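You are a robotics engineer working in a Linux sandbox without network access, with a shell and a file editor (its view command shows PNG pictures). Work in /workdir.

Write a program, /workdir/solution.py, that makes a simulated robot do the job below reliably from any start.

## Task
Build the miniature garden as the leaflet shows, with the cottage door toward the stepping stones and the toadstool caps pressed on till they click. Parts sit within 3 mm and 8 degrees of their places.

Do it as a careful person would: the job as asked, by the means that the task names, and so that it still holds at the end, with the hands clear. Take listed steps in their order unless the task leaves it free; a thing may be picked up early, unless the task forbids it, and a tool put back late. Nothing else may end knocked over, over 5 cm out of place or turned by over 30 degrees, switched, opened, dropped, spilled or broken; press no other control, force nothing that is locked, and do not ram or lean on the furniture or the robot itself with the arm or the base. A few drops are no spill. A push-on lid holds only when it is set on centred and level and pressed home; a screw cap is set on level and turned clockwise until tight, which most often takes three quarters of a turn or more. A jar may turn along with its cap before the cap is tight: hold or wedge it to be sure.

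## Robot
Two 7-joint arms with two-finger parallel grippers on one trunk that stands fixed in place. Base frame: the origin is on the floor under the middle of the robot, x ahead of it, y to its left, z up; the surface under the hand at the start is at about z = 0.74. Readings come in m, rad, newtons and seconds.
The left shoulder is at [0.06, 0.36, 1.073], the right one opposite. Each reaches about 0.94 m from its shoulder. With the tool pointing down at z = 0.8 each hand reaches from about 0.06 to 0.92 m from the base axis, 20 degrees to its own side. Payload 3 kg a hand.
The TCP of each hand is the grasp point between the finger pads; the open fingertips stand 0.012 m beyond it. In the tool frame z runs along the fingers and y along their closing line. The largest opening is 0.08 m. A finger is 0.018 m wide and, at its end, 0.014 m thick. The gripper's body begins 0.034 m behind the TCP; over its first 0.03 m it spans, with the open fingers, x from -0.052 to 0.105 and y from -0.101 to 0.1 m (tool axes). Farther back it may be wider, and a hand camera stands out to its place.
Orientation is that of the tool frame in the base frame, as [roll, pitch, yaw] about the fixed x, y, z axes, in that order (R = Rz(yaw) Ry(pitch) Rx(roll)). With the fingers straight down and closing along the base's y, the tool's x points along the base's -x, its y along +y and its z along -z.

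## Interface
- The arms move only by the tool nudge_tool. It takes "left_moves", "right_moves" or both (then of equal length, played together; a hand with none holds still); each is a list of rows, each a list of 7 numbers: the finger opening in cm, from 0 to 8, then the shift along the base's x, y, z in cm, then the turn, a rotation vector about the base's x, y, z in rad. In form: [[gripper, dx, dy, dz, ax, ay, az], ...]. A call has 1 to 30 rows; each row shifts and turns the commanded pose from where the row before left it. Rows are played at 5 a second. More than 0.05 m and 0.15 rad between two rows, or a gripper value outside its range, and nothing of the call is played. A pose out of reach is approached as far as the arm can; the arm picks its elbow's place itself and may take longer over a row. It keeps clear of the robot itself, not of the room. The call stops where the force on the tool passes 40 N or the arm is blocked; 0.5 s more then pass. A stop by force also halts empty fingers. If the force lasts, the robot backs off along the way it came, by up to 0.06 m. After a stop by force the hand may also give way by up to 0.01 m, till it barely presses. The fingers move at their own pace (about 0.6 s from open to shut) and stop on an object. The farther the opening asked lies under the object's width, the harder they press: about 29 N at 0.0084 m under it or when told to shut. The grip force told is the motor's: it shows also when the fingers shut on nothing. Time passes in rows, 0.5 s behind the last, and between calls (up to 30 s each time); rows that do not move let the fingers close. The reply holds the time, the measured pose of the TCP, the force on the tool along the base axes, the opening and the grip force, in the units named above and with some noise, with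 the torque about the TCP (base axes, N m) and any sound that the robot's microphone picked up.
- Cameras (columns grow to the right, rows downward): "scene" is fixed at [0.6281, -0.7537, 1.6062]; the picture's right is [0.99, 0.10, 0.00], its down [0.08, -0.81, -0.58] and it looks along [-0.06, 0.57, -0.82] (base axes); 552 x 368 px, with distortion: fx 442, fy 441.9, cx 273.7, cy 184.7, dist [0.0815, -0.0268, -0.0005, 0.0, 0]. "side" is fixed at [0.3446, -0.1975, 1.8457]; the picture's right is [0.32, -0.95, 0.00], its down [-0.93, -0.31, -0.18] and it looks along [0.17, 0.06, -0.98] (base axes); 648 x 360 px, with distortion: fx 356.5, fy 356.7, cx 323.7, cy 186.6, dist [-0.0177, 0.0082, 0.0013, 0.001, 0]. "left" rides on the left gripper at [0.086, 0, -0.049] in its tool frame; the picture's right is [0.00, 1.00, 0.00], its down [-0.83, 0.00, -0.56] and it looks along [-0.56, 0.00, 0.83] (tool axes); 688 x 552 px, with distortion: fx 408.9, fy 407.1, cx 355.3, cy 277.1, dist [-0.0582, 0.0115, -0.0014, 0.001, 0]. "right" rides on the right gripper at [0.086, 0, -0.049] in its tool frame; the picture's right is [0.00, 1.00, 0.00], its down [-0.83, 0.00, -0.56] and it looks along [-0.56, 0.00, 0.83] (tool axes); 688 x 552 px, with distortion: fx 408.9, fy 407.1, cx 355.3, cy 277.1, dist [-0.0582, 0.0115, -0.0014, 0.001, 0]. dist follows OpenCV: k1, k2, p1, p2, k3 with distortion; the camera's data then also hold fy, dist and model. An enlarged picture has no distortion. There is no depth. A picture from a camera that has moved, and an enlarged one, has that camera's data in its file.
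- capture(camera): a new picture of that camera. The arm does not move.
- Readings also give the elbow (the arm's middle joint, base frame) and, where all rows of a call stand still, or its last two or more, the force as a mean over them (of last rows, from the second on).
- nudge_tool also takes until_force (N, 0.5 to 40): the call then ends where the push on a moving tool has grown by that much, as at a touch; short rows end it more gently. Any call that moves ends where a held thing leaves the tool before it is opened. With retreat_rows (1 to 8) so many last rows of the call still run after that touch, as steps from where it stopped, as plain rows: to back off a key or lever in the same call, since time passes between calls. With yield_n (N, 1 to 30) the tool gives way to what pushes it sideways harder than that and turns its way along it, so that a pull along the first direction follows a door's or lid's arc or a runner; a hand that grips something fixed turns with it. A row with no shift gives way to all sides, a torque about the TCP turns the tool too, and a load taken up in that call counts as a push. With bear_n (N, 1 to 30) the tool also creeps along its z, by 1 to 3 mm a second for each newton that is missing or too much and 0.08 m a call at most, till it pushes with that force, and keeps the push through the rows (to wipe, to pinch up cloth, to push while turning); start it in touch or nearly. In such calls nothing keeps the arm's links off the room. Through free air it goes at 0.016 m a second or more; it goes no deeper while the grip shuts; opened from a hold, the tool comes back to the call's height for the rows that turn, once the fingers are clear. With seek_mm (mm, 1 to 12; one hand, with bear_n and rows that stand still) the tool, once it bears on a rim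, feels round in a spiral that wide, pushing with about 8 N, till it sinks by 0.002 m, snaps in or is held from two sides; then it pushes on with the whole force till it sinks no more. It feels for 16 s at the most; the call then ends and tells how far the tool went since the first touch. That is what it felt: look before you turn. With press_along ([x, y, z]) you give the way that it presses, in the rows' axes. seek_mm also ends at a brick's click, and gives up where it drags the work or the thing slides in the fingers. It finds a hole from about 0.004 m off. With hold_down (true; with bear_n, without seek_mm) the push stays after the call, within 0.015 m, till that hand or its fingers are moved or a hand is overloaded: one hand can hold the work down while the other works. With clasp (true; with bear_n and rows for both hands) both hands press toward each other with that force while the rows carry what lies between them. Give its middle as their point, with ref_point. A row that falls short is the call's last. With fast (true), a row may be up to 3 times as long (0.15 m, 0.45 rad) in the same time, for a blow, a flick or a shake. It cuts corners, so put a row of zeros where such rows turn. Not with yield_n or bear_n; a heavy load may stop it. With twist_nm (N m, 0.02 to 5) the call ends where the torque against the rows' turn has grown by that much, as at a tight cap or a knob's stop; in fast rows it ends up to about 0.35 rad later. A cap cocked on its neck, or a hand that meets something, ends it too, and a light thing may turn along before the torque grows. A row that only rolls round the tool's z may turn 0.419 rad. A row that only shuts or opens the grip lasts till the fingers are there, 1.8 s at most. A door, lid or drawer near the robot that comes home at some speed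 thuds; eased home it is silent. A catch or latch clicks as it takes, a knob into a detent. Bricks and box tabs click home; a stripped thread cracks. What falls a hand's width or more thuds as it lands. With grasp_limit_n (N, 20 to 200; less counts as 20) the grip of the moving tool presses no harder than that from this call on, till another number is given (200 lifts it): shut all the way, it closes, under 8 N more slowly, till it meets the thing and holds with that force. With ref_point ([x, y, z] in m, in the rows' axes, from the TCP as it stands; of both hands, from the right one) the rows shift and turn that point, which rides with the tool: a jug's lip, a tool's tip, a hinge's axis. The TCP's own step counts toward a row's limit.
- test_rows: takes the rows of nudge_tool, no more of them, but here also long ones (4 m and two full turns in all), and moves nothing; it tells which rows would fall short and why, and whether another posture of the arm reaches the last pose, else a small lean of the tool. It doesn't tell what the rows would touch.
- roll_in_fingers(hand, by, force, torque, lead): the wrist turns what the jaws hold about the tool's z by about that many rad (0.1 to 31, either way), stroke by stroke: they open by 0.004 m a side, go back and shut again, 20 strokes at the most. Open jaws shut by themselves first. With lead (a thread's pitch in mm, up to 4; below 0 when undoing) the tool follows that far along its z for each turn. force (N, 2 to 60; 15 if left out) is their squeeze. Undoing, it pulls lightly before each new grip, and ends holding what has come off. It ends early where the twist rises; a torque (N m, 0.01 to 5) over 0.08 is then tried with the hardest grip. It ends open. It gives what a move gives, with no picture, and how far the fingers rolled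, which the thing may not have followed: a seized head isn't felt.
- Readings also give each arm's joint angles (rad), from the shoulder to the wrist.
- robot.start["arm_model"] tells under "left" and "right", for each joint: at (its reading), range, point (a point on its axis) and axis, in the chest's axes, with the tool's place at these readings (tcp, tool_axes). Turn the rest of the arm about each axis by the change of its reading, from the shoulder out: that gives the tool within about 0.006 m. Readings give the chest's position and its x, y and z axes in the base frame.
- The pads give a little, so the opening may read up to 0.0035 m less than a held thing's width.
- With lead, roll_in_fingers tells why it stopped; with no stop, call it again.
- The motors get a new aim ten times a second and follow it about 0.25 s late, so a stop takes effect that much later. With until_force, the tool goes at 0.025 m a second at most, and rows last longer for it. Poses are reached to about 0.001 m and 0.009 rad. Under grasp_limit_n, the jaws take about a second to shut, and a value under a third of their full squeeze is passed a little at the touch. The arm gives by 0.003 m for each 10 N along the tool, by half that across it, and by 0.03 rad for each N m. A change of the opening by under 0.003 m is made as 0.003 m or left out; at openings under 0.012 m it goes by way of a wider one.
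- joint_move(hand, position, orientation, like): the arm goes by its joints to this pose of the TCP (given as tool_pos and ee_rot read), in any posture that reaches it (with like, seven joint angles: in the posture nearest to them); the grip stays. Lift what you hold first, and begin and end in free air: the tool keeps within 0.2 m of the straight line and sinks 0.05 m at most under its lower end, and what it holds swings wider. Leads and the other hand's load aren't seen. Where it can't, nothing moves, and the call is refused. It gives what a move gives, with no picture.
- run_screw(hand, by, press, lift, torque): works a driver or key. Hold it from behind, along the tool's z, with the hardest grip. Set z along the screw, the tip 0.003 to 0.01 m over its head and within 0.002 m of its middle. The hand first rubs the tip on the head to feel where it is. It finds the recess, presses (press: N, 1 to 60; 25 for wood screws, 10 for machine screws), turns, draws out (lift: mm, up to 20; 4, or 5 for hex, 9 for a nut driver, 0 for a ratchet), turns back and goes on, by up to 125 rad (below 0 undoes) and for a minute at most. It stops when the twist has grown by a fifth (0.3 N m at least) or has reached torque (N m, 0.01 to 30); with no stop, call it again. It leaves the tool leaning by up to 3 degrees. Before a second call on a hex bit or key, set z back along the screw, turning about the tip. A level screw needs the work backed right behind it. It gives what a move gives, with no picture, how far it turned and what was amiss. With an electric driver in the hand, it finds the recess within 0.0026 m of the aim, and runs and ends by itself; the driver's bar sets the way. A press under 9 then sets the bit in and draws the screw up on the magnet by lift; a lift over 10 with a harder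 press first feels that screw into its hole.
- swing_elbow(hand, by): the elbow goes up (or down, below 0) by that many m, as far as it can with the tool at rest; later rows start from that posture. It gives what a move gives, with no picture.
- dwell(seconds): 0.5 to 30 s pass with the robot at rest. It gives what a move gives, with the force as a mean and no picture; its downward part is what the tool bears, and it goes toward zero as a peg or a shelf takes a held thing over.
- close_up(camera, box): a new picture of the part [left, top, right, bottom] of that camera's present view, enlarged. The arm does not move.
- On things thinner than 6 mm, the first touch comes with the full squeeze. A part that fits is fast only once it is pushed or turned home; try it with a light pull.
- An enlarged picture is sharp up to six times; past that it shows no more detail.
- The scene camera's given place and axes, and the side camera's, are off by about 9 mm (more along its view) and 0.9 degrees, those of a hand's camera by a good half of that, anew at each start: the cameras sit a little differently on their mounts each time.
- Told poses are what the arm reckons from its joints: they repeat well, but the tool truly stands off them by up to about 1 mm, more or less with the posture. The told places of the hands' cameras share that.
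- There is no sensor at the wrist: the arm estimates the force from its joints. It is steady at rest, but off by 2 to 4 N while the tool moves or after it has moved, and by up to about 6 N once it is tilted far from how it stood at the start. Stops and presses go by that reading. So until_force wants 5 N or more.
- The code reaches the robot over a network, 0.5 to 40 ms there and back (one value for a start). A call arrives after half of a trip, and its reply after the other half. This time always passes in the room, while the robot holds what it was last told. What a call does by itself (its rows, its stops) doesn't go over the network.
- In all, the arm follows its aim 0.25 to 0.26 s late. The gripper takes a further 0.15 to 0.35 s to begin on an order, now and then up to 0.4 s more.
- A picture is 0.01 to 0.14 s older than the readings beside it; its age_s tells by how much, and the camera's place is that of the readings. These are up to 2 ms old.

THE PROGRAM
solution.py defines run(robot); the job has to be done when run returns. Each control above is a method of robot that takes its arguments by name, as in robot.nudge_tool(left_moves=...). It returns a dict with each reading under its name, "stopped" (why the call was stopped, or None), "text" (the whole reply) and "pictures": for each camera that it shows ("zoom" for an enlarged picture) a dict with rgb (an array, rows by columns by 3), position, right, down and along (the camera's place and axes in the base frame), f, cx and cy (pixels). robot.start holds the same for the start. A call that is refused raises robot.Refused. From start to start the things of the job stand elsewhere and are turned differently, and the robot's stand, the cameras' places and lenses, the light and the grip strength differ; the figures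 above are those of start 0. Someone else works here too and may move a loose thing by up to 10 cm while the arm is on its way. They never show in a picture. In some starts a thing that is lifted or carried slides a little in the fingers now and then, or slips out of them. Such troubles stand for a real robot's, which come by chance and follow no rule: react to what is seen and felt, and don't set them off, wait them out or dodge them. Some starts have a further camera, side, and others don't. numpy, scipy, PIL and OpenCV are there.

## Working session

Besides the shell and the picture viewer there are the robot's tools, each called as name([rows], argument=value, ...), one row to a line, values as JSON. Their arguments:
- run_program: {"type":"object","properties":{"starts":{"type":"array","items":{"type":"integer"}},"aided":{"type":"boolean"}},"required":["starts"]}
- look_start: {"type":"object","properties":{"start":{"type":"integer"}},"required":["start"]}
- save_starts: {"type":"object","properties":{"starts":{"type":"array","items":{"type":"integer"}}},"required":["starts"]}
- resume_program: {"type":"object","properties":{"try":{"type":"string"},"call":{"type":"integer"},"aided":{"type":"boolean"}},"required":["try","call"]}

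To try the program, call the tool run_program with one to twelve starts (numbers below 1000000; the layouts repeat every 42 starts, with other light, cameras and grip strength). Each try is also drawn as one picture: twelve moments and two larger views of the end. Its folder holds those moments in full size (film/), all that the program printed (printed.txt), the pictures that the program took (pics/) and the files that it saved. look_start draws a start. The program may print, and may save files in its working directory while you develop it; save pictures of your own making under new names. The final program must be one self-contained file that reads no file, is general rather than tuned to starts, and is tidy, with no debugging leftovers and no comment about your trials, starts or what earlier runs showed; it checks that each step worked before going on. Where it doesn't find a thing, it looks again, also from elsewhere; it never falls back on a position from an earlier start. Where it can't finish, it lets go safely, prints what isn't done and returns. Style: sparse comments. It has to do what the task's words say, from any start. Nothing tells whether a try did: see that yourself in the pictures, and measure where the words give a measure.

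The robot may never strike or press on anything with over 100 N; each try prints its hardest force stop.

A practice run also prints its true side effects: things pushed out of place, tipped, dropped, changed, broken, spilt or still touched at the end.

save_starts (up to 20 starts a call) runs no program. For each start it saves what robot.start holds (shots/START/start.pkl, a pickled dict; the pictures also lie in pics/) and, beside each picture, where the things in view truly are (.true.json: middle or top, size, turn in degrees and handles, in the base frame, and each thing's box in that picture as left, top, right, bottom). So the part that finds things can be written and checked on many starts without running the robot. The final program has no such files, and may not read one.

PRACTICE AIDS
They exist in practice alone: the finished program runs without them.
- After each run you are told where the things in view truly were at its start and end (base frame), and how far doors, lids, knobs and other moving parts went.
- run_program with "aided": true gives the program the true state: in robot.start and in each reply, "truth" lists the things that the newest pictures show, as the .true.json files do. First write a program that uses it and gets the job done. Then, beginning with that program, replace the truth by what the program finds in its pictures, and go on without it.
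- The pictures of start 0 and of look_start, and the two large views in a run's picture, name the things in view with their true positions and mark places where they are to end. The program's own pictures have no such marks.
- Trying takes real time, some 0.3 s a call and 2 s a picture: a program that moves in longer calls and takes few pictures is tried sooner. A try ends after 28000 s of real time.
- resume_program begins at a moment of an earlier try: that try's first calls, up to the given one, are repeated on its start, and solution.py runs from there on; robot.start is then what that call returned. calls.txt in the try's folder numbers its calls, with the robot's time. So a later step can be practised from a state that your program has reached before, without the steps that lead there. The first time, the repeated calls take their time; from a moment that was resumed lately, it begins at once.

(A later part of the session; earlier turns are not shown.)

```bash
cd /workdir; cat src/e_plan.py
```

```text
# ---------------------------------------------------------------- clearance and grasps

class Room:
    """What the hand must keep off: a cloud of points, a level floor, the garden's base and the wall."""

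    def __init__(self, floor, wall, base, clouds):
        self.floor, self.wall, self.base = floor, wall, base
        self.cloud = np.vstack([*clouds, carry(base, BASE_CLOUD)]).astype(np.float32)
        self.tree = cKDTree(self.cloud)

    def height(self, points):
        slab = (abs(carry(inv(self.base), points) - SLAB.middle) - SLAB.high + SLAB.middle).max(-1)
        return np.minimum(np.minimum(points[..., 2] - self.floor, slab), self.wall - points[..., 0])

    def gap(self, tools, opening):
        """For each tool pose the gap under the fingertips."""
        return self.height(fingertips(tools, opening)).min(1)

    def clearance(self, tool, opening, boxes):
        room = min(60, self.height(carry(tool, corners(boxes))).min())
        near = self.tree.query_ball_point(carry(tool, (15, 0, -100)), 185)
        return min(room, hand_distance(carry(inv(tool), self.cloud[near]), opening, boxes)) if near else room

    def judge(self, chain, tools, opening, load=None):
        """Room round hand and arm, gap under the fingertips and slack of the joints, for each tool pose."""
        tools, opening = np.array(tools), np.broadcast_to(opening, len(tools))
        q, slack = chain.solve(tools)
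        room, gap, ok = np.full(len(tools), -1.0), self.gap(tools, opening), slack > 0
        if ok.any():
            boxes = chain.body if load is None else np.vstack([chain.body, [load]])
            room[ok] = [self.clearance(tool, width, boxes) for tool, width in zip(tools[ok], opening[ok])]
            balls = chain.balls(q[ok])
            free = np.minimum(self.tree.query(balls, distance_upper_bound=120)[0], self.height(balls)).min(1) - 55
            room[ok] = np.minimum(room[ok], free)
        return room, gap, slack

    def route(self, arm, goal, opening):
        """Poses that lead the arm to the goal through free air, or None."""
        start, chain, load = arm.aim, arm.chain, arm.load()
        ends, gaps, slacks = self.judge(chain, [start, goal], opening, load)
        ends, hub = np.minimum(ends, gaps), np.array([480, 200 * arm.sign, 0])

        def raised(T, z):
            return shifted(T, UP * max(0, z - T[2, 3]))

        for z, through_hub in [(0, False), (0.1, False), *itertools.product((870, 930, 1000, 1070), (False, True))]:
            z = max(start[2, 3], goal[2, 3]) if z == 0.1 else z
            stops = [start, raised(start, z), raised(goal, z), goal]
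            if through_hub:
                stops[2:2] = [pose(hub + UP * z, T[:3, :3]) for T in (start, goal)]
            legs = [chain.between(a, b, 15, 0.065) for a, b in zip(stops, stops[1:]) if norm(a - b) > 1e-6] or [[goal]]
            poses = np.array(sum(legs, []))
            away = norm(poses[:, None, :3, 3] - [start[:3, 3], goal[:3, 3]], axis=2)
            room, gap, slack = self.judge(chain, poses, opening, load)
            need = np.minimum((ends - 1.5 + 0.15 * away).min(1), 18)
            if ((np.minimum(room, gap) > need) & (slack > min(0, slacks[0] - 0.01)) | (away[:, 0] < 50) & (slacks[0] <= 0)).all():
                return [T for leg in legs for T in leg[::-2][::-1] + leg[-1:]][:-1]
        return None


class Grasp:
    """The tool's pose in a part's frame; grasps of one family differ only by a symmetry of the part.

    A grasp without a family is a pinch: it may turn and push the part, and has a way in of its own, given as
    offsets from the tool's pose, from the inside out.
    """

    def __init__(self, tool, width, cost, family, opening=None):
        self.tool, self.width, self.cost, self.family, self.way = tool, width, cost, family, None
        self.opening = min(max(width + 10, 16), 80) if opening is None else opening
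        self.release = max(width + 6, 14) if opening is None else 80


def sunk(pitch):
    """How far the fingertips reach below the middle of the pads."""
    return 8.4 * abs(np.cos(pitch)) + 8 * abs(np.sin(pitch))


def grasps_of(room, part):
    """The grasps with the pads flat on the part that keep the fingertips off what it stands or lies on."""
    found, lies = [], tilt_of(part.T) > 0.3
    for directions, width, height, lowest, shifts, penalty in part.kind.grips:
        level = [d for d in directions if abs(part.T[2, :2] @ (np.cos(rad(d)), np.sin(rad(d)))) < 0.15]
        for direction, pitch, shift in itertools.product(level, range(-180, 180, 5 if lies else 10), shifts):
            R = hand_rot(rad(direction - 90), rad(pitch))
            slant = deg(np.arccos(np.clip(-part.T[2, :3] @ R[:, 2], -1, 1)))
            if slant < 65:
                pads = turn(UP * rad(direction - 90)) @ (shift, 0, max(height, lowest + sunk(rad(pitch))))
                cost = penalty + (slant / 25) ** 2 + slant / 30 + abs(shift) / 20 + 10 * abs(part.T[2, :3] @ R[:, 1])
                family = (width, height, pitch, shift, direction % round(deg(part.kind.period)) if part.kind.keyed else 0)
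                grasp = Grasp(pose(pads - PAD_AHEAD * R[:, 2], R), width, cost, family)
                lift = max(0, 1.7 - room.gap([part.T @ grasp.tool], grasp.opening)[0])
                grasp.tool = shifted(grasp.tool, lift * part.T[2, :3])
                if lift < 9 and box_distance(carry(inv(grasp.tool), part.kind.cloud).T, BODY).min() > 4:
                    found.append(grasp)
    return found


def pinches_of(room, chain, part, rng):
    """Level grasps from any side, off the middle too, for a part that stands where no proper grasp fits."""
    kind, count = part.kind, 12000
    points = carry(part.T, kind.cloud)
    floor, top = points[:, 2].min(), points[:, 2].max()
    yaw, pitch, shift, aside, height = rng.uniform((-np.pi, -0.8, -5, -1, -0.5), (np.pi, 1.15, 5, 1, 1), (count, 5)).T
    lowest = floor + sunk(pitch) + 2
    pads = carry(part.T, kind.shape.middle + rng.uniform(-0.35, 0.35, (count, 3)) * (kind.shape.high - kind.shape.low))
    pads += np.c_[np.cos(yaw), np.sin(yaw), 0 * yaw] * shift[:, None]
    pads[:, 2] = np.maximum(lowest, lowest + (top - 2 - lowest) * height)
    tools = np.array([pose(p, hand_rot(a, b)) @ pose(-PAD_AHEAD * UP) for p, a, b in zip(pads, yaw, pitch)])
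    face = np.array(list(itertools.product(np.linspace(-7.5, 7.5, 6), [0], PAD_AHEAD + np.linspace(-7.5, 7.5, 6))))
    for k in np.nonzero(chain.solve(tools)[1] > 0)[0]:
        tool, sides, normals = inv(part.T) @ tools[k], [], []
        for sign in (-1, 1):
            eye = carry(tool, (0, 1e4 * sign, 0))
            depth, _, normal = kind.shape.cast(eye, unit(carry(tool, face) - eye))
            sides.append(sign * (1e4 - depth.min()))
            normals.append(part.T[:3, :3] @ normal[depth.argmin()])
        width = sides[1] - sides[0]
        if 3 < width < 70 and normals[0] @ normals[1] < -0.75 and max(normals[0][2], normals[1][2]) < 0.25:
            push = aside[k] * (70 - width) / 2 * (height[k] < 0)
            tool = tool @ pose((0, np.mean(sides) + push, 0))
            local, opening = carry(inv(tool), kind.cloud), width + 10 + 2 * abs(push)
            if hand_distance(local, opening, chain.body) > 3:
                lever = norm(carry(inv(tool), kind.weight)[[0, 2]] - (0, PAD_AHEAD))
                cost = abs(push) / 8 + 3 * np.arccos(min(normals[1] @ tools[k, :3, 1], 1)) + lever / 10 + 20 / np.isfinite(depth).sum()
                yield Grasp(tool, width, cost, None, opening)


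def standoff(tool, rise):
    """Where the hand stops to look, short of a pose that it will come down on."""
    return shifted(tool, UP * rise - 30 * tool[:3, 2])


def tightness(free, gap, slack):
    return np.where((free > 2) & (gap > 1), np.maximum(0, 10 - free) / 4 + np.maximum(0, 0.25 - slack) * 2, np.inf)


def prices(room, chain, tools, openings, rise):
    """What it costs to come down on each tool pose, counting tight places; infinite where it cannot be done."""
    tools, cost = np.array(tools), np.zeros(len(tools))
    openings = np.broadcast_to(openings, len(tools))
    for weight, at in ((2, tools), (1, [shifted(t, UP * rise / 2) for t in tools]), (1, [standoff(t, rise) for t in tools])):
        ok = np.nonzero(np.isfinite(cost))[0]
        if len(ok):
            cost[ok] += weight * tightness(*room.judge(chain, np.array(at)[ok], openings[ok]))
    return cost


def way_price(room, chain, part, grasp, way):
    """What it costs to come to a grasp along the way."""
    stops = [shifted(part.T @ grasp.tool, offset) for offset in [0, *way]]
    poses = [stops[0], *(T for a, b in zip(stops, stops[1:]) for T in chain.between(a, b, 10, 1))]
    if min(hand_distance(carry(inv(T) @ part.T, part.kind.cloud), grasp.opening, chain.body) for T in poses) < 2:
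        return np.inf
    return 4 * tightness(*room.judge(chain, poses, grasp.opening)).max()


def ways_in(tool):
    back, side = -tool[:3, 2], tool[:3, 1]
    for last, first in itertools.product((back * 45, UP * 35, back * 25, UP * 16), (back, UP, side, -side)):
        yield [last / 2, last, last + 100 * first]


def resting(kind, tool, opening, attitude):
    """The pose nearest to the attitude in which a hand can leave a part on the floor z = 0, and how far it leans."""
    for lean in rad(sorted(range(-120, 121, 4), key=abs)):
        T = pose(rot=attitude @ turn(tool[:3, 1] * lean))
        T[2, 3] = -carry(T, kind.shape.points)[:, 2].min()
        drop = max(0, 1.5 - fingertips([T @ tool], opening)[..., 2].min(), 5 - carry(T @ tool, corners(BODY))[:, 2].min())
        if drop < 3:
            return shifted(T, UP * drop), abs(lean)
    return T, np.inf
```

```bash
cd /workdir; cat src/f_find.py src/g_world.py
```

```text
# ---------------------------------------------------------------- finding things

# Log colours as red over green, blue over green and brightness; for each material its mean and spread against the mat.
HUES = np.array([[1, 0, 0.4], [-1, -1, 0.4], [0, 1, 0.2]], np.float32)
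COLOURS = {"bark": ((0.3, -0.2, -0.65), (0.15, 0.2, 0.8)), "black": ((-0.2, 0.22, -1.0), (0.25, 0.25, 0.7)),
           "blue": ((-0.6, 0.45, -0.6), (0.6, 0.35, 0.9)), "cream": ((-0.13, 0.0, 0.2), (0.14, 0.28, 1.0)),
           "darkfir": ((-0.9, -0.36, -0.65), (0.3, 0.22, 0.6)), "door": ((-0.8, 0.9, -0.6), (0.45, 0.35, 0.8)),
           "fir": ((-0.92, -0.57, -0.45), (0.27, 0.24, 0.7)), "grass": ((-0.4, -0.55, -0.55), (0.17, 0.35, 0.8)),
           "grey": ((-0.1, 0.08, -0.6), (0.12, 0.16, 0.9)), "plank": ((0.19, -0.38, 0.05), (0.14, 0.2, 0.6)),
           "rail": ((0.24, -0.27, -0.2), (0.17, 0.25, 0.7)), "red": ((1.1, 0.19, -0.15), (0.65, 0.2, 0.8)),
           "stone": ((-0.17, 0.18, 0.3), (0.09, 0.13, 0.6)), "tile": ((0.64, -0.3, -0.15), (0.28, 0.2, 0.6)),
           "lawn": ((-0.4, -0.82, -0.2), (0.17, 0.45, 1.2)),
           "white": ((-0.19, 0.15, 0.4), (0.12, 0.2, 0.6)), "yellow": ((-0.03, -0.8, 0.1), (0.22, 0.55, 0.7))}


class Ground:
    """A map of the table, in square cells."""
    CELL = 3.0
    XY = np.stack(np.meshgrid(np.arange(180, 1200, CELL), np.arange(-800, 880, CELL), indexing="ij"), -1)

    @classmethod
    def level(cls, z):
        return np.dstack([cls.XY, np.full(cls.XY.shape[:2], z)])

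    @classmethod
    def holds(cls, mask, points):
        i, j = np.moveaxis(np.clip((points[..., :2] - cls.XY[0, 0]) / cls.CELL, 0, np.subtract(mask.shape, 1)).astype(int), -1, 0)
        return mask[i, j]

    @staticmethod
    def shifts(reach, step):
        side = np.arange(-reach, reach + 0.1, step)
        return np.array(list(itertools.product(side, side, [0])))

    @classmethod
    def mean(cls, views, images, known, z, doubt):
        """The mean of what the views show at this height; cells that few of them see tend to zero."""
        sums = sum(view.sample(np.dstack([image * mask, mask]).astype(np.float32), view.project(cls.level(z)),
                               cv2.BORDER_CONSTANT) for view, image, mask in zip(views, images, known))
        return sums[..., 0] / (sums[..., 1] + doubt)

    @classmethod
    def locate(cls, chart, pattern, reach, yaws, z):
        """The pose at which a pattern, given as a function of x and y, best fits the chart, and how well."""
        side = np.arange(-round(reach / cls.CELL), round(reach / cls.CELL) + 1) * cls.CELL
        square, best = np.stack(np.meshgrid(side, side, indexing="ij"), -1), (-np.inf, None)
        for yaw in yaws:
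            kernel = pattern(*np.moveaxis(square @ turn(UP * yaw)[:2, :2], -1, 0)).astype(np.float32)
            score = cv2.filter2D(chart, -1, kernel / abs(kernel).sum(), borderType=cv2.BORDER_CONSTANT)
            if score.max() > best[0]:
                best = score.max(), pose((*cls.XY.reshape(-1, 2)[score.argmax()], z), yaw=yaw)
        return best[::-1]


def lawn_pattern(x, y):
    gaps = [(abs(x - u) < a / 2) & (abs(y - v) < b / 2) for u, v, a, b in SLOTS]
    gaps += [np.hypot(x - u, y - v) < 8 for u, v in HOLES + STONES]
    out = np.maximum(abs(x) - 130, abs(y) - 85)
    return np.where(np.any(gaps, 0), -3, np.where(out < 0, 1, -1.5 * (out < 22)))


def find_base(view, table, near=None):
    """The base's rough pose in one view, or None."""
    green = np.where(np.log(cv2.GaussianBlur(view.rgb.astype(np.float32), (0, 0), 1.5) + 8) @ (-0.5, 1.35, -0.85) > 0.45, 1, -1)
    chart = Ground.mean([view], [green], [view.valid & ~view.covered(view.blockers, 5)], table + LAWN, 0.01)
    yaws = np.arange(0, 360, 5) if near is None else deg(yaw_of(near)) + np.arange(-4, 5, 2)
    T, score = Ground.locate(chart, lawn_pattern, 185, rad(yaws), table)
    note("lawn", T[:3, 3], deg(yaw_of(T)), score)
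    return T if score > (0.6 if near is None else 0.3) else None


def spot_base(view, table, near):
    """Where the base appears to be in the view of a camera that is not yet calibrated, or None."""
    rough = find_base(view, table, near)
    if rough is None or norm(rough[:3, 3] - near[:3, 3]) > 45:
        return None
    guesses = [shifted(rough, unit(rough[:3, 3] - view.eye) * depth) for depth in (0, -14, 14)]
    T, share = max((fit([view], lawn_edges(), T, T[:3, 3], 130, (3, 3, 4, 0.002, 0.002, 0.015)) for T in guesses),
                   key=lambda result: result[1])
    return T if share > 0.5 else None


class Survey:
    """A view from high above, with each pixel's colour taken relative to the table mat round it."""

    def __init__(self, view, table):
        self.view, size = view, tuple(map(int, view.size))
        self.known = view.valid & ~view.covered(view.blockers, 6)
        colour = np.log(cv2.GaussianBlur(view.rgb.astype(np.float32), (0, 0), 0.7) + 8) @ HUES
        x, y, _ = np.moveaxis(view.on_level(view.pixels(), table), -1, 0)
        mat = self.known & (x > 280) & (x < 800) & (y > -600) & (y < 450) & (colour[..., 0] > 0.05)
        ground = np.median(colour[mat if mat.sum() > 3000 else self.known], axis=0)
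        for width, sigma in (((0.09, 0.12, 1.2), 10), ((0.05, 0.07, 0.35), 6), ((0.04, 0.06, 0.2), 4)):
            weight = (self.known & (norm((colour - ground) / width, axis=2) < 1)).astype(np.float32)
            sums = cv2.resize(np.dstack([colour * weight[..., None], weight]), None, None, 0.25, 0.25, cv2.INTER_AREA)
            sums = cv2.GaussianBlur(sums, (0, 0), sigma) + 0.01 * cv2.GaussianBlur(sums, (0, 0), 30) + 1e-5 * sums.mean((0, 1))
            ground = cv2.resize(sums[..., :3] / (sums[..., 3:] + 1e-12), size).astype(np.float32)
        self.colour = colour - ground
        self.odd = np.clip(norm(self.colour / (0.065, 0.1, 0.9), axis=2) * 1.5 - 1, 0, 1).astype(np.float32)


def match(colour, mean, spread):
    return np.exp(-0.5 * (((colour - mean) / spread) ** 2).sum(-1))


def find_leaflets(surveys, table):
    """The poses of the garden's leaflet and of one to its left, by their white feet."""
    def pattern(length):
        def weights(x, y):
            along, ends = (y > 0) & (y < length), (abs(y) < 18) | (abs(y - 420) < 18) & (length == 420)
            return (abs(x) < 18) * along * np.sign(x) + (abs(x - 30) < 30) * ends * (2 * along - 1)
        return weights

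    white = [s.odd * match(s.colour, (-0.2, 0.15, 0.7), (0.15, 0.25, 0.8)) > 0.4 for s in surveys]
    chart = Ground.mean([s.view for s in surveys], white, [s.known for s in surveys], table + 3, 0.3)
    x, y = np.moveaxis(Ground.XY, -1, 0)
    window, found = (x < 980) & (y < 400), []
    for length in (420, 150):
        T, score = Ground.locate(np.float32(chart * window), pattern(length), length + 25, rad(np.arange(-12, 13)), table)
        note("leaflet", T[:3, 3], deg(yaw_of(T)), score)
        if score < 0.12:
            break
        found.append(T @ pose((0, 210, 0)))
        window = (abs(x - T[0, 3] - 10) < 100) & (y > T[1, 3] + 520)
    return found


def find_mat(surveys, table):
    """The cells within the outline of the mat."""
    chart = Ground.mean([s.view for s in surveys], [1 - s.odd for s in surveys], [s.known for s in surveys], table, 0.1)
    solid = cv2.morphologyEx((chart > 0.6).astype(np.uint8), cv2.MORPH_OPEN, np.ones((9, 9)))
    _, labels, stats, _ = cv2.connectedComponentsWithStats(solid)
    hull = cv2.convexHull(cv2.findNonZero((labels == 1 + stats[1:, cv2.CC_STAT_AREA].argmax()).astype(np.uint8)))
    return cv2.fillConvexPoly(np.zeros_like(solid), hull, 1) > 0


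def find_clutter(surveys, table, allowed):
    """Clouds of points that fill whatever else stands on the table."""
    views, odd, known = zip(*((s.view, s.odd, s.known) for s in surveys))
    heights = table + np.arange(4, 125, 8)
    solid = np.array([(Ground.mean(views, odd, known, z, 0.3) > 0.73) & allowed for z in heights])
    labels = label(binary_opening(solid, np.ones((1, 3, 3))))[0]
    skins = (np.nonzero((labels == n) & ~binary_erosion(labels == n)) for n in np.setdiff1d(labels[0], [0]))
    return [np.c_[Ground.XY[i, j], heights[k] + 4][(i + j) % 2 == 0] for k, i, j in skins]


def likeness(surveys, kind, T, shifts=np.zeros((1, 3))):
    """How well the views agree in outline and colour with a part at T, for each of its shifts: from 0 to 1."""
    shape, centre = kind.shape, carry(T, kind.shape.middle)
    means, spreads = np.array([COLOURS[m] for m in shape.materials], np.float32).transpose(1, 0, 2)
    agree, total = 0, 0.2
    for survey in surveys:
        view = survey.view
        outer = view.project(carry(T, shape.points))
        step = np.sqrt(np.ptp(outer, axis=0).prod() / 350)
        rim = 2 + 3 * step
        grid = np.stack(np.meshgrid(*map(np.arange, outer.min(0) - rim, outer.max(0) + rim, (step, step))), -1)
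        solid = shape.cast(carry(inv(T), view.eye), view.rays(grid).reshape(-1, 3) @ T[:3, :3])[1]
        away = cv2.distanceTransform((solid < 0).reshape(grid.shape[:2]).astype(np.uint8), cv2.DIST_L2, 3).ravel() * step
        used = (solid >= 0) | (away < rim + step / 2) & (away > 2 + step / 2)
        at = grid.reshape(-1, 2)[used] + (view.project(centre + shifts) - view.project(centre))[:, None]
        u, v = np.moveaxis(np.clip(np.rint(at), 0, view.size - 1).astype(int), -1, 0)
        known, odd, solid = survey.known[v, u] & view.inside(at), survey.odd[v, u], solid[used]
        inner = solid >= 0
        same = match(survey.colour[v[:, inner], u[:, inner]], means[solid[inner]], spreads[solid[inner]])
        agree = agree + ((known * odd)[:, inner] * (0.1 + 0.9 * np.minimum(1.5 * same, 1))).sum(1) / inner.sum()
        total = total + (known * np.where(inner, 1, odd)).sum(1) / inner.sum()
    return agree / total


def best_views(surveys, point, count):
    def badness(survey):
        pixel = survey.view.project(point)
        if not survey.view.inside(pixel, 5) or not survey.known[int(pixel[1]), int(pixel[0])]:
            return np.inf
        return norm(point - survey.view.eye) * (1 + norm(pixel / survey.view.size - 0.5))

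    return [s for s in sorted(surveys, key=badness)[:count] if np.isfinite(badness(s))]


def spots(surveys, kind, z, allowed):
    """Places where the colours of a kind gather at this height, the likeliest first."""
    blur = 0.3 * kind.span / Ground.CELL
    colours = np.float32([COLOURS[m] for m in set(kind.shape.materials)])
    images = [s.odd * (0.2 + 0.8 * np.max([match(s.colour, *c) for c in colours], 0)) for s in surveys]
    chart = Ground.mean([s.view for s in surveys], images, [s.known for s in surveys], z, 0.5)
    chart = (cv2.GaussianBlur(chart, (0, 0), blur) - 0.7 * cv2.GaussianBlur(chart, (0, 0), 3 * blur)) * allowed
    for _ in range(40):
        if chart.max() < 0.04:
            break
        xy = Ground.XY.reshape(-1, 2)[chart.argmax()]
        chart[norm(Ground.XY - xy, axis=2) < kind.span + 6] = 0
        yield xy


def examine(surveys, kind, rests, place):
    """The best pose of a kind near a place on a level floor, with a score from 0 to 2."""
    def search(seen, poses, reach, step):
        shifts = Ground.shifts(reach, step)
        scores = np.array([likeness(seen, kind, T, shifts) for T in poses])
        k, j = np.unravel_index(scores.argmax(), scores.shape)
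        return scores.max(), shifted(poses[k], shifts[j])

    near = best_views(surveys, place + UP * 15, 4)
    if not near:
        return 0, None
    poses = [pose(place, yaw=yaw) @ T for T in rests
             for yaw in np.arange(0, 2 * np.pi if tilt_of(T) % np.pi > 0.1 else max(kind.period, 0.1), rad(15))]
    reach = 3 * round(kind.span / 9 + 1)
    score, T = search(near[:3], poses, reach, 3)
    moved = (carry(T, kind.shape.middle) - place) * (1, 1, 0)
    if score > 0.25 and norm(moved) > 0.7 * reach:
        score, T = search(near[:3], [shifted(P, moved) for P in poses], reach, 3)
    if score < 0.33:
        return score, T
    poses = [twisted(T, np.r_[0, 0, 0, UP * rad(yaw)], carry(T, kind.shape.middle)) for yaw in (0, -5, 5)]
    score, T = search(near, poses, 3, 1)
    T, share = fit([s.view for s in near], kind.edges, T, carry(T, kind.shape.middle), kind.shape.radius, kind.play(T, 1))
    return score + share, T


def door_shows(survey, T, others):
    """Whether the cottage at T has its door where it should be, or None if that part of its wall cannot be seen."""
    view, points = survey.view, carry(T, list(itertools.product((-14, -10, -6), [-20.7], (17, 23, 29))))
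    pixels = view.project(points)
    seen = view.inside(pixels) & view.unhidden(points, others) & (unit(points - view.eye) @ T[:3, 1] > 0.2)
    if seen.sum() < 5:
        return None
    u, v = pixels[seen].astype(int).T
    note("door colour", np.median(survey.colour[v, u], axis=0))
    return np.median(survey.colour[v, u] @ (-1, 1, 0)) > 0.8


# ---------------------------------------------------------------- what is known of the table

class Part:
    """A part and its pose; step is its place in the leaflet once it sits in the garden."""

    def __init__(self, kind, T):
        self.kind, self.T, self.step = kind, T, None

    def middle(self):
        return carry(self.T, self.kind.shape.middle)

    def around(self, margin):
        return carry(self.T, corners([self.kind.bounds(margin)]))


class World:
    """The table and what stands on it; a part in a hand is not among the parts."""

    def __init__(self):
        self.table, self.wall, self.base, self.leaflets = 740.0, np.inf, None, []
        self.mat, self.clutter, self.parts = None, [], []

    def built(self, step):
        return next((p for p in self.parts if p.step == step), None)

    def loose(self, kind=None):
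        return [p for p in self.parts if p.step is None and kind in (None, p.kind)]

    def room(self, without=None, blind=0):
        """The room for a hand; blind: the height over the table up to which unknown things may reach."""
        clouds = [carry(p.T, p.kind.cloud) for p in self.parts if p is not without]
        clouds += [carry(T, LEAFLET_CLOUD) for T in self.leaflets]
        return Room(self.table + blind, self.wall, np.eye(4) if self.base is None else self.base, self.clutter + clouds)

    def scenery(self):
        return [(shape, T) for T in self.leaflets for shape in (BOARD, STAND)]

    def hiding(self, without=None):
        shapes = [(p.kind.shape, p.T) for p in self.parts if p is not without]
        return shapes + self.scenery() + [(SLAB, self.base), (SHRUBS, self.base)]

    def over_base(self, points, margin):
        return (abs(carry(inv(self.base), points)[..., :2]) < SLAB.high[:2] + margin).all(-1)

    def refit(self, part, views, spread):
        """Corrects a part's pose if enough of its edges show; returns their share."""
        T, share = fit(views, part.kind.edges, part.T, part.middle(), part.kind.shape.radius, spread, others=self.hiding(part))
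        note("refit", part.kind.name, T[:3, 3], T[:3, 3] - part.T[:3, 3], deg(turn_of(T @ inv(part.T))), share, views=views, part=(part.kind, T))
        if share > 0.5:
            part.T = T
        return share

    def refit_base(self, views, spread, about, guess=None):
        """Corrects the base's pose, with all that sits on it; returns whether it was found."""
        edges = lawn_edges([STEPS[p.step][1][:2] for p in self.parts if p.step is not None])
        guess = self.base if guess is None else guess
        riders = [(p.kind.shape, guess @ inv(self.base) @ p.T) for p in self.parts if p.step is not None]
        T, share = fit(views, edges, guess, about, 130, spread, others=[*riders, (SHRUBS, guess)])
        note("base", carry(T @ inv(self.base), about) - about, deg(wrap(yaw_of(T) - yaw_of(self.base))), share, views=views, edges=(edges, T))
        if share > 0.33:
            for part in self.parts:
                if part.step is not None:
                    part.T = T @ inv(self.base) @ part.T
            self.base = T
        return share > 0.33

    def seat(self, step):
        """Where the part of a step belongs: on the base, or on the part that carries it."""
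        _, seat, on = STEPS[step]
        if on is None:
            return self.base @ pose(seat)
        support = self.built(on)
        yaw = yaw_of(support.T if support.kind.keyed else self.base)
        return pose(carry(support.T, np.subtract(seat, STEPS[on][1])), yaw=yaw)

    def in_place(self, part, step):
        kind, seat, _ = STEPS[step]
        off = inv(self.base @ pose(seat)) @ part.T
        askew = abs(wrap(yaw_of(off), kind.period)) if kind.keyed else 0
        return norm(off[:2, 3]) < 2.8 and abs(off[2, 3]) < 2.8 and max(tilt_of(off), askew) < rad(7)

    def study(self, views):
        """Surveys of the views in which the leaflets and the garden count as background."""
        surveys = [Survey(view, self.table) for view in views]
        garden = [(p.kind.shape, p.T) for p in self.parts if p.step is not None]
        for s in surveys:
            s.known &= ~s.view.covered(self.scenery() + garden, 2)
            s.known &= Ground.holds(self.mat, s.view.on_level(s.view.pixels(), self.table))
            lawn = s.view.covered([(SLAB, self.base), (SHRUBS, self.base)], 3)
            s.odd[lawn] *= np.clip(1 - 3 * match(s.colour[lawn], *COLOURS["lawn"]), 0, 1)
        return surveys

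    def take_stock(self, surveys, wanted, fallen):
        """Forgets loose parts that have gone from where they were, and looks for those that are wanted."""
        for part in self.loose():
            near = best_views(surveys, part.middle(), 3)
            if len(near) > 1 and likeness(near, part.kind, part.T, Ground.shifts(4, 2)).max() < 0.42:
                note("gone", part.kind.name, part.T[:3, 3])
                self.parts.remove(part)
        for kind in (CAP, ROOF, TIER, TOP, BRIDGE, TRUNK, FENCE, COTTAGE, LAMP, STEM, CHIMNEY):
            missing, doubtful = wanted.count(kind) - sum(p.kind is kind for p in self.parts), []
            for score, T in self.sightings(surveys, kind, fallen) if missing > 0 else ():
                note("sighting", kind.name, T[:3, 3], deg(yaw_of(T)), deg(tilt_of(T)), score)
                doubtful.append((score, T))
                if score > 1.25:
                    missing -= self.admit(kind, T)
                if not missing:
                    break
            for score, T in sorted(doubtful, key=lambda sighting: -sighting[0]):
                if missing > 0 and score > 1.0:
                    missing -= self.admit(kind, T)

    def sightings(self, surveys, kind, fallen):
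        upright, on_base = [np.eye(4)], self.over_base(Ground.level(0), 0)
        ways = [(upright + kind.rests(), 0, self.mat & ~on_base), (upright + kind.rests(), LAWN, on_base)]
        for rests, height, allowed in ways if fallen else [(upright, 0, self.mat & ~on_base)]:
            for part in self.parts:
                allowed = allowed & (norm(Ground.XY - part.middle()[:2], axis=2) > 0.8 * part.kind.span)
            floor = self.table + height
            for xy in spots(surveys, kind, floor + np.mean([carry(T, kind.shape.middle)[2] for T in rests]), allowed):
                score, T = examine(surveys, kind, rests, np.r_[xy, floor])
                if score > 0.8:
                    yield score, T

    def admit(self, kind, T):
        """Adds a part unless another one fills its place."""
        part = Part(kind, T)
        free = all(norm(p.middle() - part.middle()) > 0.5 * (p.kind.span + kind.span) for p in self.parts)
        if free:
            self.parts.append(part)
            self.clutter = [c for c in self.clutter if norm(c[:, :2] - part.middle()[:2], axis=1).mean() > kind.span + 15]
        return free

    def map_clutter(self, surveys):
        for s in surveys:
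            s.known &= ~s.view.covered(self.hiding(), 4)
        inner = binary_erosion(self.mat, iterations=5)
        self.clutter = find_clutter(surveys, self.table, inner & ~self.over_base(Ground.level(0), 5))

    def clearings(self, kind, room):
        """Free places on the table where a part may be set down, those in easy reach of both arms first."""
        places = Ground.level(self.table)[::10, ::10][binary_erosion(self.mat, iterations=20)[::10, ::10]]
        free = np.minimum(cKDTree(room.cloud[:, :2]).query(places[:, :2])[0] - kind.span, 70)
        cost = norm(places[:, :2] - (520, 0), axis=1) - 5 * free
        usable = (free > 20) & ~self.over_base(places, kind.span + 20)
        return places[usable][np.argsort(cost[usable])]
```

```bash
cd /workdir; cat src/h_job.py
```

```text
# ---------------------------------------------------------------- the job

RISE = 42
# Tool places and pitches from which a hand surveys its half of the table.
OUTLOOKS = [((580, 450, 1100), 35), ((720, 430, 1080), 15), ((680, 100, 1100), 15), ((580, 130, 1100), 35)]


class Job:
    def __init__(self, robot):
        self.arms, self.world, self.rng = [Arm(robot, "right"), Arm(robot, "left")], World(), np.random.default_rng(0)

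    # Moving and looking

    def travel(self, arm, goal, grip=None, blind=0):
        for other in self.arms:
            if other is not arm and goal is not arm.rest and norm(other.aim[:3, 3] - other.rest[:3, 3]) > 20:
                self.travel(other, other.rest, blind=blind)
        poses = self.world.room(blind=blind).route(arm, goal, max(grip or 0, arm.opening))
        if poses is None:
            raise Mishap(f"there is no free way for the {arm.side} arm")
        arm.trail = []
        stopped = arm.play(poses + [goal], grip)
        if stopped:
            raise Mishap(f"the {arm.side} arm was stopped: {stopped}", arm.tool[:3, 3])
        arm.settle()
        arm.raise_elbow()
        arm.trail = [arm.aim]

    def vantage(self, arm, target, distance, yaw, pitch, blind):
        """The tool pose nearest to the wished one from which the camera looks at the target, or None."""
        choices = sorted(itertools.product(range(-120, 121, 20), range(-45, 46, 15), (0, 40, 80, 140)),
                         key=lambda c: abs(c[0] - yaw) + 1.5 * abs(c[1] - pitch) + c[2])
        bearing, room, tools = arm.bearing(target), self.world.room(blind=blind), []
        for a, b, farther in choices:
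            T = pose(rot=hand_rot(bearing + rad(a), rad(b)))
            tools.append(shifted(T, target - carry(T @ LENS, (0, -0.15 * distance, distance + farther))))
        for first in range(0, len(tools), 20):
            free, gap, slack = room.judge(arm.chain, tools[first:first + 20], 80, arm.load())
            for k in np.nonzero((free > 20) & (gap > 20) & (slack > 0.05))[0]:
                if room.route(arm, tools[first + k], 80) is not None:
                    return tools[first + k]
        return None

    def circle(self, arm, target, wishes, blind=0):
        """Brings the camera before the target, once for each wish of distance, yaw from the arm's bearing and pitch."""
        for distance, yaw, pitch in wishes:
            tool = self.vantage(arm, target, distance, yaw, pitch, blind)
            if tool is not None:
                self.travel(arm, tool, None if arm.part else 80, blind)
                yield tool

    def watch(self, arm, target, wishes, blind=0):
        return (arm.look() for _ in self.circle(arm, target, wishes, blind))

    def nearer_arm(self, place):
        """The arm to look at a place with: the one that is at work, unless the place lies far to the other side."""
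        return min(self.arms, key=lambda arm: abs(place[1] - 360 * arm.sign) - 300 * (norm(arm.aim - arm.rest) > 20))

    def overlook(self, arm, shift=(0, 0, 0), yaw=0):
        views = []
        for place, pitch in OUTLOOKS:
            goal = pose(np.add(place, shift) * (1, arm.sign, 1), hand_rot(-arm.sign * rad(yaw), rad(pitch)))
            self.travel(arm, goal, None if arm.part else 80, 130)
            views.append(arm.look())
        return views

    # Finding things

    def calibrate(self, arm, views):
        """Learns how the arm's camera is mounted and where the base stands."""
        world = self.world
        rough = next((T for T in (find_base(view, world.table) for view in views[::-1]) if T is not None), world.base)
        if rough is None:
            return False
        for x, distance, yaw, pitch in ((0, 300, 50, 0), (70, 200, 0, -15), (-70, 200, 0, 30), (70, 200, -100, 30),
                                        (-70, 200, -100, 0)):
            views += self.watch(arm, carry(rough, (x, 0, LAWN)), [(distance, arm.sign * yaw, pitch)], 75)
        seen = {view: T for view in views for T in [spot_base(view, world.table, rough)] if T is not None}
        if len(seen) < 3:
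            return False
        base, mount, _ = calibrate(list(seen), list(seen.values()), rough, arm.mount)
        for view in views:
            view.T = view.told @ mount
        fits = {view: fit([view], lawn_edges(), base, base[:3, 3], 130, (1.5, 1.5, 1.5, 0.002, 0.002, 0.006)) for view in views}
        seen = {view: T for view, (T, share) in fits.items() if share > 0.5}
        if len(seen) < 5:
            return False
        base, mount, share = calibrate(list(seen), list(seen.values()), base, mount)
        note("calibrated", arm.side, len(seen), base[:3, 3], deg(yaw_of(base)), mount[:3, 3], turn_of(mount) * 1000, share)
        if share < 0.6:
            return False
        offset = np.r_[0, 0, world.table - base[2, 3]]
        if world.base is not None and norm(world.base[:3, 3] - base[:3, 3]) < 5:
            offset = world.base[:3, 3] - base[:3, 3]
        world.base, arm.mount, arm.offset = shifted(base, offset), mount, arm.offset + offset
        arm.rebias(offset)
        for view in views:
            view.told = shifted(view.told, offset)
            view.T, view.blockers = view.told @ mount, [(fingers_shape(80, 1.0), view.told @ inv(LENS))]
        return True

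    def survey(self):
        world, views = self.world, []
        for arm in self.arms:
            for shift, yaw in (((0, 0, 0), 0), ((-40, -60, 20), 30), ((20, 40, 20), -30)):
                own = self.overlook(arm, shift, yaw)
                world.leaflets = find_leaflets([Survey(view, world.table) for view in views + own], world.table)
                if world.leaflets and self.calibrate(arm, own):
                    break
            else:
                raise Mishap("the garden's base or its leaflet was not found")
            views += own[:len(OUTLOOKS) + 1]
        surveys = [Survey(view, world.table) for view in views]
        world.mat = find_mat(surveys, world.table)
        world.wall = Ground.XY[world.mat][:, 0].max() + 20
        world.leaflets = [fit(views, lambda eye: outline(BOARD, eye, 4), T, T[:3, 3], 210, (1.5, 1.5, 0.3, 1e-4, 1e-4, 0.006))[0]
                          for T in find_leaflets(surveys, world.table)]
        surveys = world.study(views)
        world.take_stock(surveys, self.wanted(), False)
        world.map_clutter(surveys)
        note("surveyed", world.wall, [(T[:3, 3], deg(yaw_of(T))) for T in world.leaflets], len(world.parts), [len(c) for c in world.clutter], world=world)

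    def wanted(self):
        """The kinds of all parts that are not in a hand."""
        kinds = [kind for kind, _, _ in STEPS]
        for arm in self.arms:
            if arm.part is not None:
                kinds.remove(arm.part.kind)
        return kinds

    def look_round(self, place):
        """Looks afresh at what stands and lies round a place."""
        world, arm = self.world, self.nearer_arm(place)
        views = list(self.watch(arm, np.r_[place[:2], world.table], ((300, 0, 15), (280, 60, 0), (280, -60, 0)), 70))
        self.follow_base(views)
        world.take_stock(world.study(views), self.wanted(), True)

    def follow_base(self, views):
        """Finds the base anew if the views show that it has been moved."""
        world = self.world
        for view in views:
            T = find_base(view, world.table)
            if T is not None:
                world.refit_base(views, (2, 2, 0.2, 1e-4, 1e-4, 0.025), T[:3, 3], T)
                break

    def search(self):
        """Looks over the whole table, from other places each time, until no part is missing."""
        for shift, yaw in (((20, 40, 20), 25), ((-40, -30, 0), -25)):
            if len(self.world.parts) < len(self.wanted()):
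                views = [view for arm in self.arms for view in self.overlook(arm, shift, yaw)]
                self.follow_base(views)
                self.world.take_stock(self.world.study(views), self.wanted(), True)

    def find_door(self, cottage):
        """Settles which way the cottage faces, from views that show two of its walls."""
        world, place = self.world, cottage.middle()
        arm, views = self.nearer_arm(place), []
        askew = deg(wrap(yaw_of(cottage.T) + rad(45) - arm.bearing(place), rad(90)))
        for view in self.watch(arm, place, [(200, askew + a, -15) for a in (0, -90 * np.sign(askew), 90 * np.sign(askew))]):
            views.append(view)
            surveys = world.study(views)
            score, T = examine(surveys, COTTAGE, [np.eye(4)], np.r_[place[:2], world.table])
            for facing in (T, T @ pose(yaw=np.pi)) if score > 1.1 else ():
                shows = door_shows(surveys[-1], facing, world.hiding(cottage))
                if shows is not None:
                    cottage.T = facing if shows else facing @ pose(yaw=np.pi)
                    return
        world.parts.remove(cottage)
        raise Mishap("the cottage's door was not seen", place)

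    # Planning

    def landing(self, arm, room, tool, opening, goals, rise):
        """The cheapest of the goals for a part that has the tool at this pose in its frame, with its cost."""
        tools = np.array([goal @ tool for goal, _ in goals])
        cost = prices(room, arm.chain, tools, opening, rise) + [extra for _, extra in goals]
        cost += 0.1 * abs(arm.chain.split(tools)[2] - arm.chain.split(tools)[0])
        return cost.min(), goals[cost.argmin()][0]

    def seating(self, arm, room, step, tool, opening):
        """The cost and the pose with which a part held so can be put in its seat."""
        kind = STEPS[step][0]
        goals = [(self.world.seat(step) @ pose(yaw=yaw), 0) for yaw in kind.turns()]
        return self.landing(arm, room, tool, opening, goals, kind.entry + 10)

    def staging(self, arm, room, kind, tool, opening, attitude=np.eye(3)):
        """The cost and the pose with which a part held so can be left on the table, turned as in the garden if that can be."""
        rest, lean = resting(kind, tool, opening, attitude)
        yaw, extra = yaw_of(self.world.base), 4 * lean / kind.tipping + 30 * (lean > 0.55 * kind.tipping)
        goals = [(pose(place, yaw=yaw + a) @ rest, extra + k / 10 + kind.keyed * abs(wrap(a + yaw_of(rest), kind.period or 1)))
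                 for k, place in enumerate(self.world.clearings(kind, room)[:12:2]) for a in rad(np.arange(0, 360, 30))]
        return self.landing(arm, room, tool, opening, goals, 25) if goals else (np.inf, None)

    def choose(self, parts, onward):
        """The cheapest grasp of one of the parts, as arm, part and grasp, or None; onward prices what follows it."""
        best, least = None, np.inf
        for part in parts:
            room = self.world.room(part)
            grasps = grasps_of(room, part)
            for arm in self.arms if grasps else ():
                tools, later = np.array([part.T @ grasp.tool for grasp in grasps]), {}
                cost = prices(room, arm.chain, tools, [g.opening for g in grasps], RISE) + [g.cost for g in grasps]
                cost += 0.1 * abs(arm.chain.split(tools)[2] - arm.chain.split(tools)[0]) + 0.3 * (norm(arm.aim - arm.rest) < 20)
                for k in np.argsort(cost):
                    grasp = grasps[k]
                    if cost[k] >= least:
                        break
                    if grasp.family not in later:
                        later[grasp.family] = onward(arm, room, grasp)
                    total = cost[k] + later[grasp.family]
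                    if total < least and room.route(arm, standoff(tools[k], RISE), grasp.opening) is not None:
                        best, least = (arm, part, grasp), total
        note("chosen", least, best and (best[0].side, best[1].T[:3, 3], best[2].family))
        return best

    def choose_pinch(self, part):
        """The cheapest pinch of the part that has a free way in, as arm, part and grasp, or None."""
        room, best, least = self.world.room(part), None, np.inf
        for arm in self.arms:
            grasps = list(pinches_of(room, arm.chain, part, self.rng))
            if not grasps:
                continue
            tools = np.array([part.T @ grasp.tool for grasp in grasps])
            cost = 3 * tightness(*room.judge(arm.chain, tools, [g.opening for g in grasps])) + [g.cost for g in grasps]
            for k in np.argsort(cost)[:25]:
                for n, way in enumerate(ways_in(tools[k]) if cost[k] < least else ()):
                    total = cost[k] + n / 10 + way_price(room, arm.chain, part, grasps[k], way)
                    if total < least and room.route(arm, shifted(tools[k], way[-1]), grasps[k].opening) is not None:
                        best, least, grasps[k].way = (arm, part, grasps[k]), total, way
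        note("pinch", least, best and (best[0].side, best[2].width, best[2].opening, best[2].cost, np.array(best[2].way[1:]).ravel()))
        return best

    # Handling

    def fetch(self, step):
        """Takes up a part for the step; returns the arm that holds it."""
        world, kind = self.world, STEPS[step][0]
        self.search()
        parts = world.loose(kind)
        if not parts:
            raise Mishap(f"no {kind.name} was found")
        if kind is COTTAGE and tilt_of(parts[0].T) < 0.3:
            self.find_door(parts[0])
        plan = self.choose(parts, lambda arm, room, g: self.seating(arm, room, step, g.tool, g.release)[0])
        if plan is None:
            self.look_closely(parts[0])
            plan = self.choose(parts[:1], lambda arm, room, g: self.staging(arm, room, kind, g.tool, g.release)[0])
        plan = plan or self.choose_pinch(parts[0])
        if plan is None:
            raise Mishap(f"the {kind.name} cannot be grasped")
        self.pick(*plan)
        return plan[0]

    def confirm(self, part, views):
        if self.world.refit(part, views, part.kind.play(part.T, 2.5)) < 0.6:
            self.world.parts.remove(part)
            raise Mishap(f"the {part.kind.name} is not where it was", part.middle())

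    def look_closely(self, part):
        arm = min(self.arms, key=lambda arm: norm(part.middle() - arm.chain.shoulder))
        self.confirm(part, [arm.look(part.around(15)) for _ in self.circle(arm, part.middle(), ((170, 0, 0), (170, 60, 0)))])

    def pick(self, arm, part, grasp):
        world, kind, tool = self.world, part.kind, part.T @ grasp.tool
        way = grasp.way or [UP * 28, standoff(tool, RISE)[:3, 3] - tool[:3, 3]]
        self.travel(arm, shifted(tool, way[-1]), grasp.opening if grasp.way else max(grasp.opening, 40))
        if grasp.way:
            arm.enter(shifted(tool, way[1]))
        planned = part.T
        self.confirm(part, [arm.look(part.around(10))])
        tool = shifted(tool, carry(part.T @ inv(planned), tool[:3, 3]) - tool[:3, 3]) if grasp.way else part.T @ grasp.tool
        room = world.room(part)
        tool = shifted(tool, UP * max(0, 1.5 - room.gap([tool], grasp.opening)[0]))
        if np.isinf(tightness(*room.judge(arm.chain, [tool, shifted(tool, way[0])], grasp.opening))).any():
            raise Mishap(f"the {kind.name} needs another grasp")
        arm.enter(shifted(tool, way[0]), grasp.opening)
        arm.glide(tool, step=4, until_force=8)
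        arm.set_grip(0)
        note("grip", arm.opening, grasp.width, arm.force, arm.tool[:3, 3] - tool[:3, 3])
        world.parts.remove(part)
        if arm.opening < 1.5 if grasp.way else abs(arm.opening + 1 - grasp.width) > 2.5:
            arm.set_grip(grasp.opening)
            raise Mishap(f"the {kind.name} was not gripped well", part.middle())
        arm.part, arm.grasp, arm.held, arm.attitude = part, grasp, inv(arm.tool) @ part.T, part.T[:3, :3]
        arm.held[1, 3] -= carry(arm.held, kind.weight)[1] * bool(grasp.way)
        arm.glide(*arm.trail[::-1], step=6)
        arm.trail = arm.trail[:1]

    def deliver(self, arm, step):
        """Puts the held part in its place, or on the table if it cannot get there as it is held."""
        if arm.grasp.way:
            self.set_down(arm, arm.attitude)
            return
        found = arm.find_load()
        cost, goal = self.seating(arm, self.world.room(), step, inv(arm.held), arm.grasp.release)
        if found and np.isfinite(cost):
            self.insert(arm, step, goal)
        else:
            self.set_down(arm)

    def lower(self, arm, goal, entry, beyond):
        """Lets the held part down on the goal till it bears; returns how far it stays above it."""
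        tool = goal @ inv(arm.held)
        arm.trail = [*arm.trail[:1], shifted(tool, UP * (entry + 10))]
        arm.glide(arm.trail[-1], shifted(tool, UP * (entry + 2.5)), step=8)
        note("hover", (arm.tool @ arm.held)[:3, 3] - goal[:3, 3], arm.force)
        arm.bear(shifted(tool, -UP * beyond), 10)
        note("down", (arm.tool @ arm.held)[:3, 3] - goal[:3, 3], arm.force, arm.heard)
        return (arm.tool @ arm.held)[2, 3] - goal[2, 3]

    def let_go(self, arm):
        arm.line(arm.tool, grip=0)
        arm.set_grip(arm.grasp.release)
        arm.part, arm.trail = None, [standoff(arm.aim, RISE), shifted(arm.aim, UP * 25)]
        arm.glide(*arm.trail[::-1], step=6)
        arm.trail = arm.trail[:1]

    def set_down(self, arm, attitude=np.eye(3)):
        """Leaves the held part on a free place of the table, and looks how it came to stand."""
        kind = arm.part.kind
        cost, goal = self.staging(arm, self.world.room(), kind, inv(arm.held), arm.grasp.release, attitude)
        if np.isinf(cost):
            raise Mishap(f"there is no place to set the {kind.name} down")
        note("stage", cost, goal[:3, 3], deg(tilt_of(goal)))
        self.travel(arm, standoff(goal @ inv(arm.held), 25))
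        self.lower(arm, goal, 24, 3)
        self.let_go(arm)
        self.look_round(carry(goal, kind.shape.middle))

    def sight(self, arm, step, planned):
        """The goal for the held part as it shows from the standoff, turned like the planned one."""
        world, (kind, _, on) = self.world, STEPS[step]
        if not world.refit_base([arm.look()], (0.8, 0.8, 0.3, 1e-4, 1e-4, 0.004), planned[:3, 3]):
            raise Mishap("the base is not where it was", world.base[:3, 3])
        support = world.built(on) if on is not None else None
        if support and world.refit(support, [arm.look(support.around(4))], support.kind.play(np.eye(4), 0.7)) < 0.5:
            raise Mishap(f"the {support.kind.name} is not seen in its place", support.middle())
        if not arm.find_load():
            raise Mishap(f"the {kind.name} is not seen in the hand")
        goal = world.seat(step)
        yaw = yaw_of(planned) - yaw_of(goal)
        return goal @ pose(yaw=yaw - wrap(yaw, kind.period) if kind.keyed else yaw)

    def insert(self, arm, step, goal):
        part, kind = arm.part, arm.part.kind
        self.travel(arm, standoff(goal @ inv(arm.held), kind.entry + 10))
        arm.heard = ""
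        for aside in ((0, 0), (0, 0), (1.5, 0), (-1.5, 0), (0, 1.5), (0, -1.5)):
            goal = self.sight(arm, step, goal)
            tool = goal @ inv(arm.held)
            moved = norm(standoff(tool, kind.entry + 10)[:3, 3] - arm.aim[:3, 3]) > 25 or norm(turn_of(tool @ inv(arm.aim))) > 0.2
            if moved or np.isinf(prices(self.world.room(), arm.chain, [tool], arm.grasp.release, kind.entry + 10)[0]):
                raise Mishap(f"the {kind.name} has shifted in the hand")
            if self.lower(arm, shifted(goal, (*aside, 0)), kind.entry, 5) < 3.5:
                break
            arm.glide(*arm.trail[::-1], step=6)
        else:
            self.set_down(arm)
            raise Mishap(f"the {kind.name} does not go in")
        if kind is CAP and "snap" not in arm.heard:
            arm.bear(shifted(tool, -UP * 8), 25, 1)
            note("press", (arm.tool @ arm.held)[:3, 3] - goal[:3, 3], arm.force, arm.heard)
        part.T = goal
        self.world.parts.append(part)
        self.let_go(arm)
        self.verify(arm, part, step)
        if kind is CAP and "snap" not in arm.heard:
            self.press_home(arm, part)

    def verify(self, arm, part, step):
        """Counts the part as built if it is seen in its place, from where the hand stands or from elsewhere."""
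        world, put = self.world, part.T
        spread = 0.8, 0.8, 0.5, 0.015, 0.015, 0.03 if part.kind.period else 1e-4
        share = world.refit(part, [arm.look(part.around(6))], spread)
        if share < 0.6 or not world.in_place(part, step):
            part.T, views = put, list(self.watch(arm, part.middle(), ((170, 50, 0), (170, -50, 0))))
            world.refit_base(views, (1, 1, 0.3, 1e-4, 1e-4, 0.005), put[:3, 3])
            share = world.refit(part, views, np.multiply(spread, 2))
        if share < 0.5:
            world.parts.remove(part)
            raise Mishap(f"the {part.kind.name} is not seen in its place", part.middle())
        if not world.in_place(part, step):
            raise Mishap(f"the {part.kind.name} does not sit well")
        part.step = step

    def press_home(self, arm, cap):
        """Presses on a cap with the shut fingers till it clicks."""
        crown = carry(cap.T, UP * CAP.shape.high[2])
        tools = [pose(crown + UP * 12, hand_rot(yaw)) for yaw in rad(np.arange(0, 360, 15))]
        cost = prices(self.world.room(cap), arm.chain, tools, 0, 10) + [0.1 * norm(turn_of(T @ inv(arm.aim))) for T in tools]
        if np.isfinite(cost.min()):
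            tool = tools[cost.argmin()]
            self.travel(arm, standoff(tool, 0), 0)
            arm.glide(shifted(tool, UP * 4))
            arm.bear(shifted(tool, -UP * 11), 32, 1)
            note("pressed", arm.tool[:3, 3] - tool[:3, 3], arm.force, arm.heard)
            arm.glide(arm.trail[0], step=6)
        if "snap" not in arm.heard:
            print("A toadstool cap was pressed on, but no click was heard.")

    def withdraw(self):
        """Brings the hands into free air; returns the place where one has lost its part, or None."""
        lost = None
        for arm in self.arms:
            if arm.part is not None:
                arm.set_grip(0)
                if arm.opening < 1.5:
                    arm.part, lost = None, arm.tool[:3, 3]
            if arm.trail and norm(arm.aim[:3, 3] - arm.trail[0][:3, 3]) > 10:
                arm.line(*arm.trail[::-1], step=6)
            arm.trail = arm.trail[:1]
        return lost

    def carry_out(self, step):
        mishap = None
        for _ in range(14):
            try:
                if mishap is not None:
                    where = next((place for place in (self.withdraw(), mishap.where) if place is not None), None)
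                    mishap = None
                    if where is not None:
                        self.look_round(where)
                self.deliver(next((arm for arm in self.arms if arm.part), None) or self.fetch(step), step)
            except Mishap as error:
                print(f"Step {step + 1}: {error}.")
                note("MISHAP", error)
                mishap = error
            if self.world.built(step):
                return True
        return False

    def leave(self):
        """Sets down whatever is still held, and takes the hands away."""
        self.withdraw()
        for arm in self.arms:
            with contextlib.suppress(Mishap):
                if arm.part is not None:
                    self.set_down(arm)
            if arm.part is not None:
                arm.line(shifted(arm.aim, UP * (self.world.table - arm.aim[2, 3])), step=5, until_force=8)
                with contextlib.suppress(Mishap):
                    self.let_go(arm)
        for arm in self.arms:
            with contextlib.suppress(Mishap):
                self.travel(arm, arm.rest, blind=0 if self.world.parts else 130)

    def build(self):
        try:
            self.survey()
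            for step in range(len(STEPS)):
                note("STEP", step, STEPS[step][0].name)
                if not self.carry_out(step):
                    break
        except Mishap as error:
            print(f"Stopped: {error}.")
        self.leave()
        undone = [kind.name for step, (kind, _, _) in enumerate(STEPS) if not self.world.built(step)]
        print("Not done: " + ", ".join(undone) if undone else "The garden is built.")


def run(robot):
    Job(robot).build()
```

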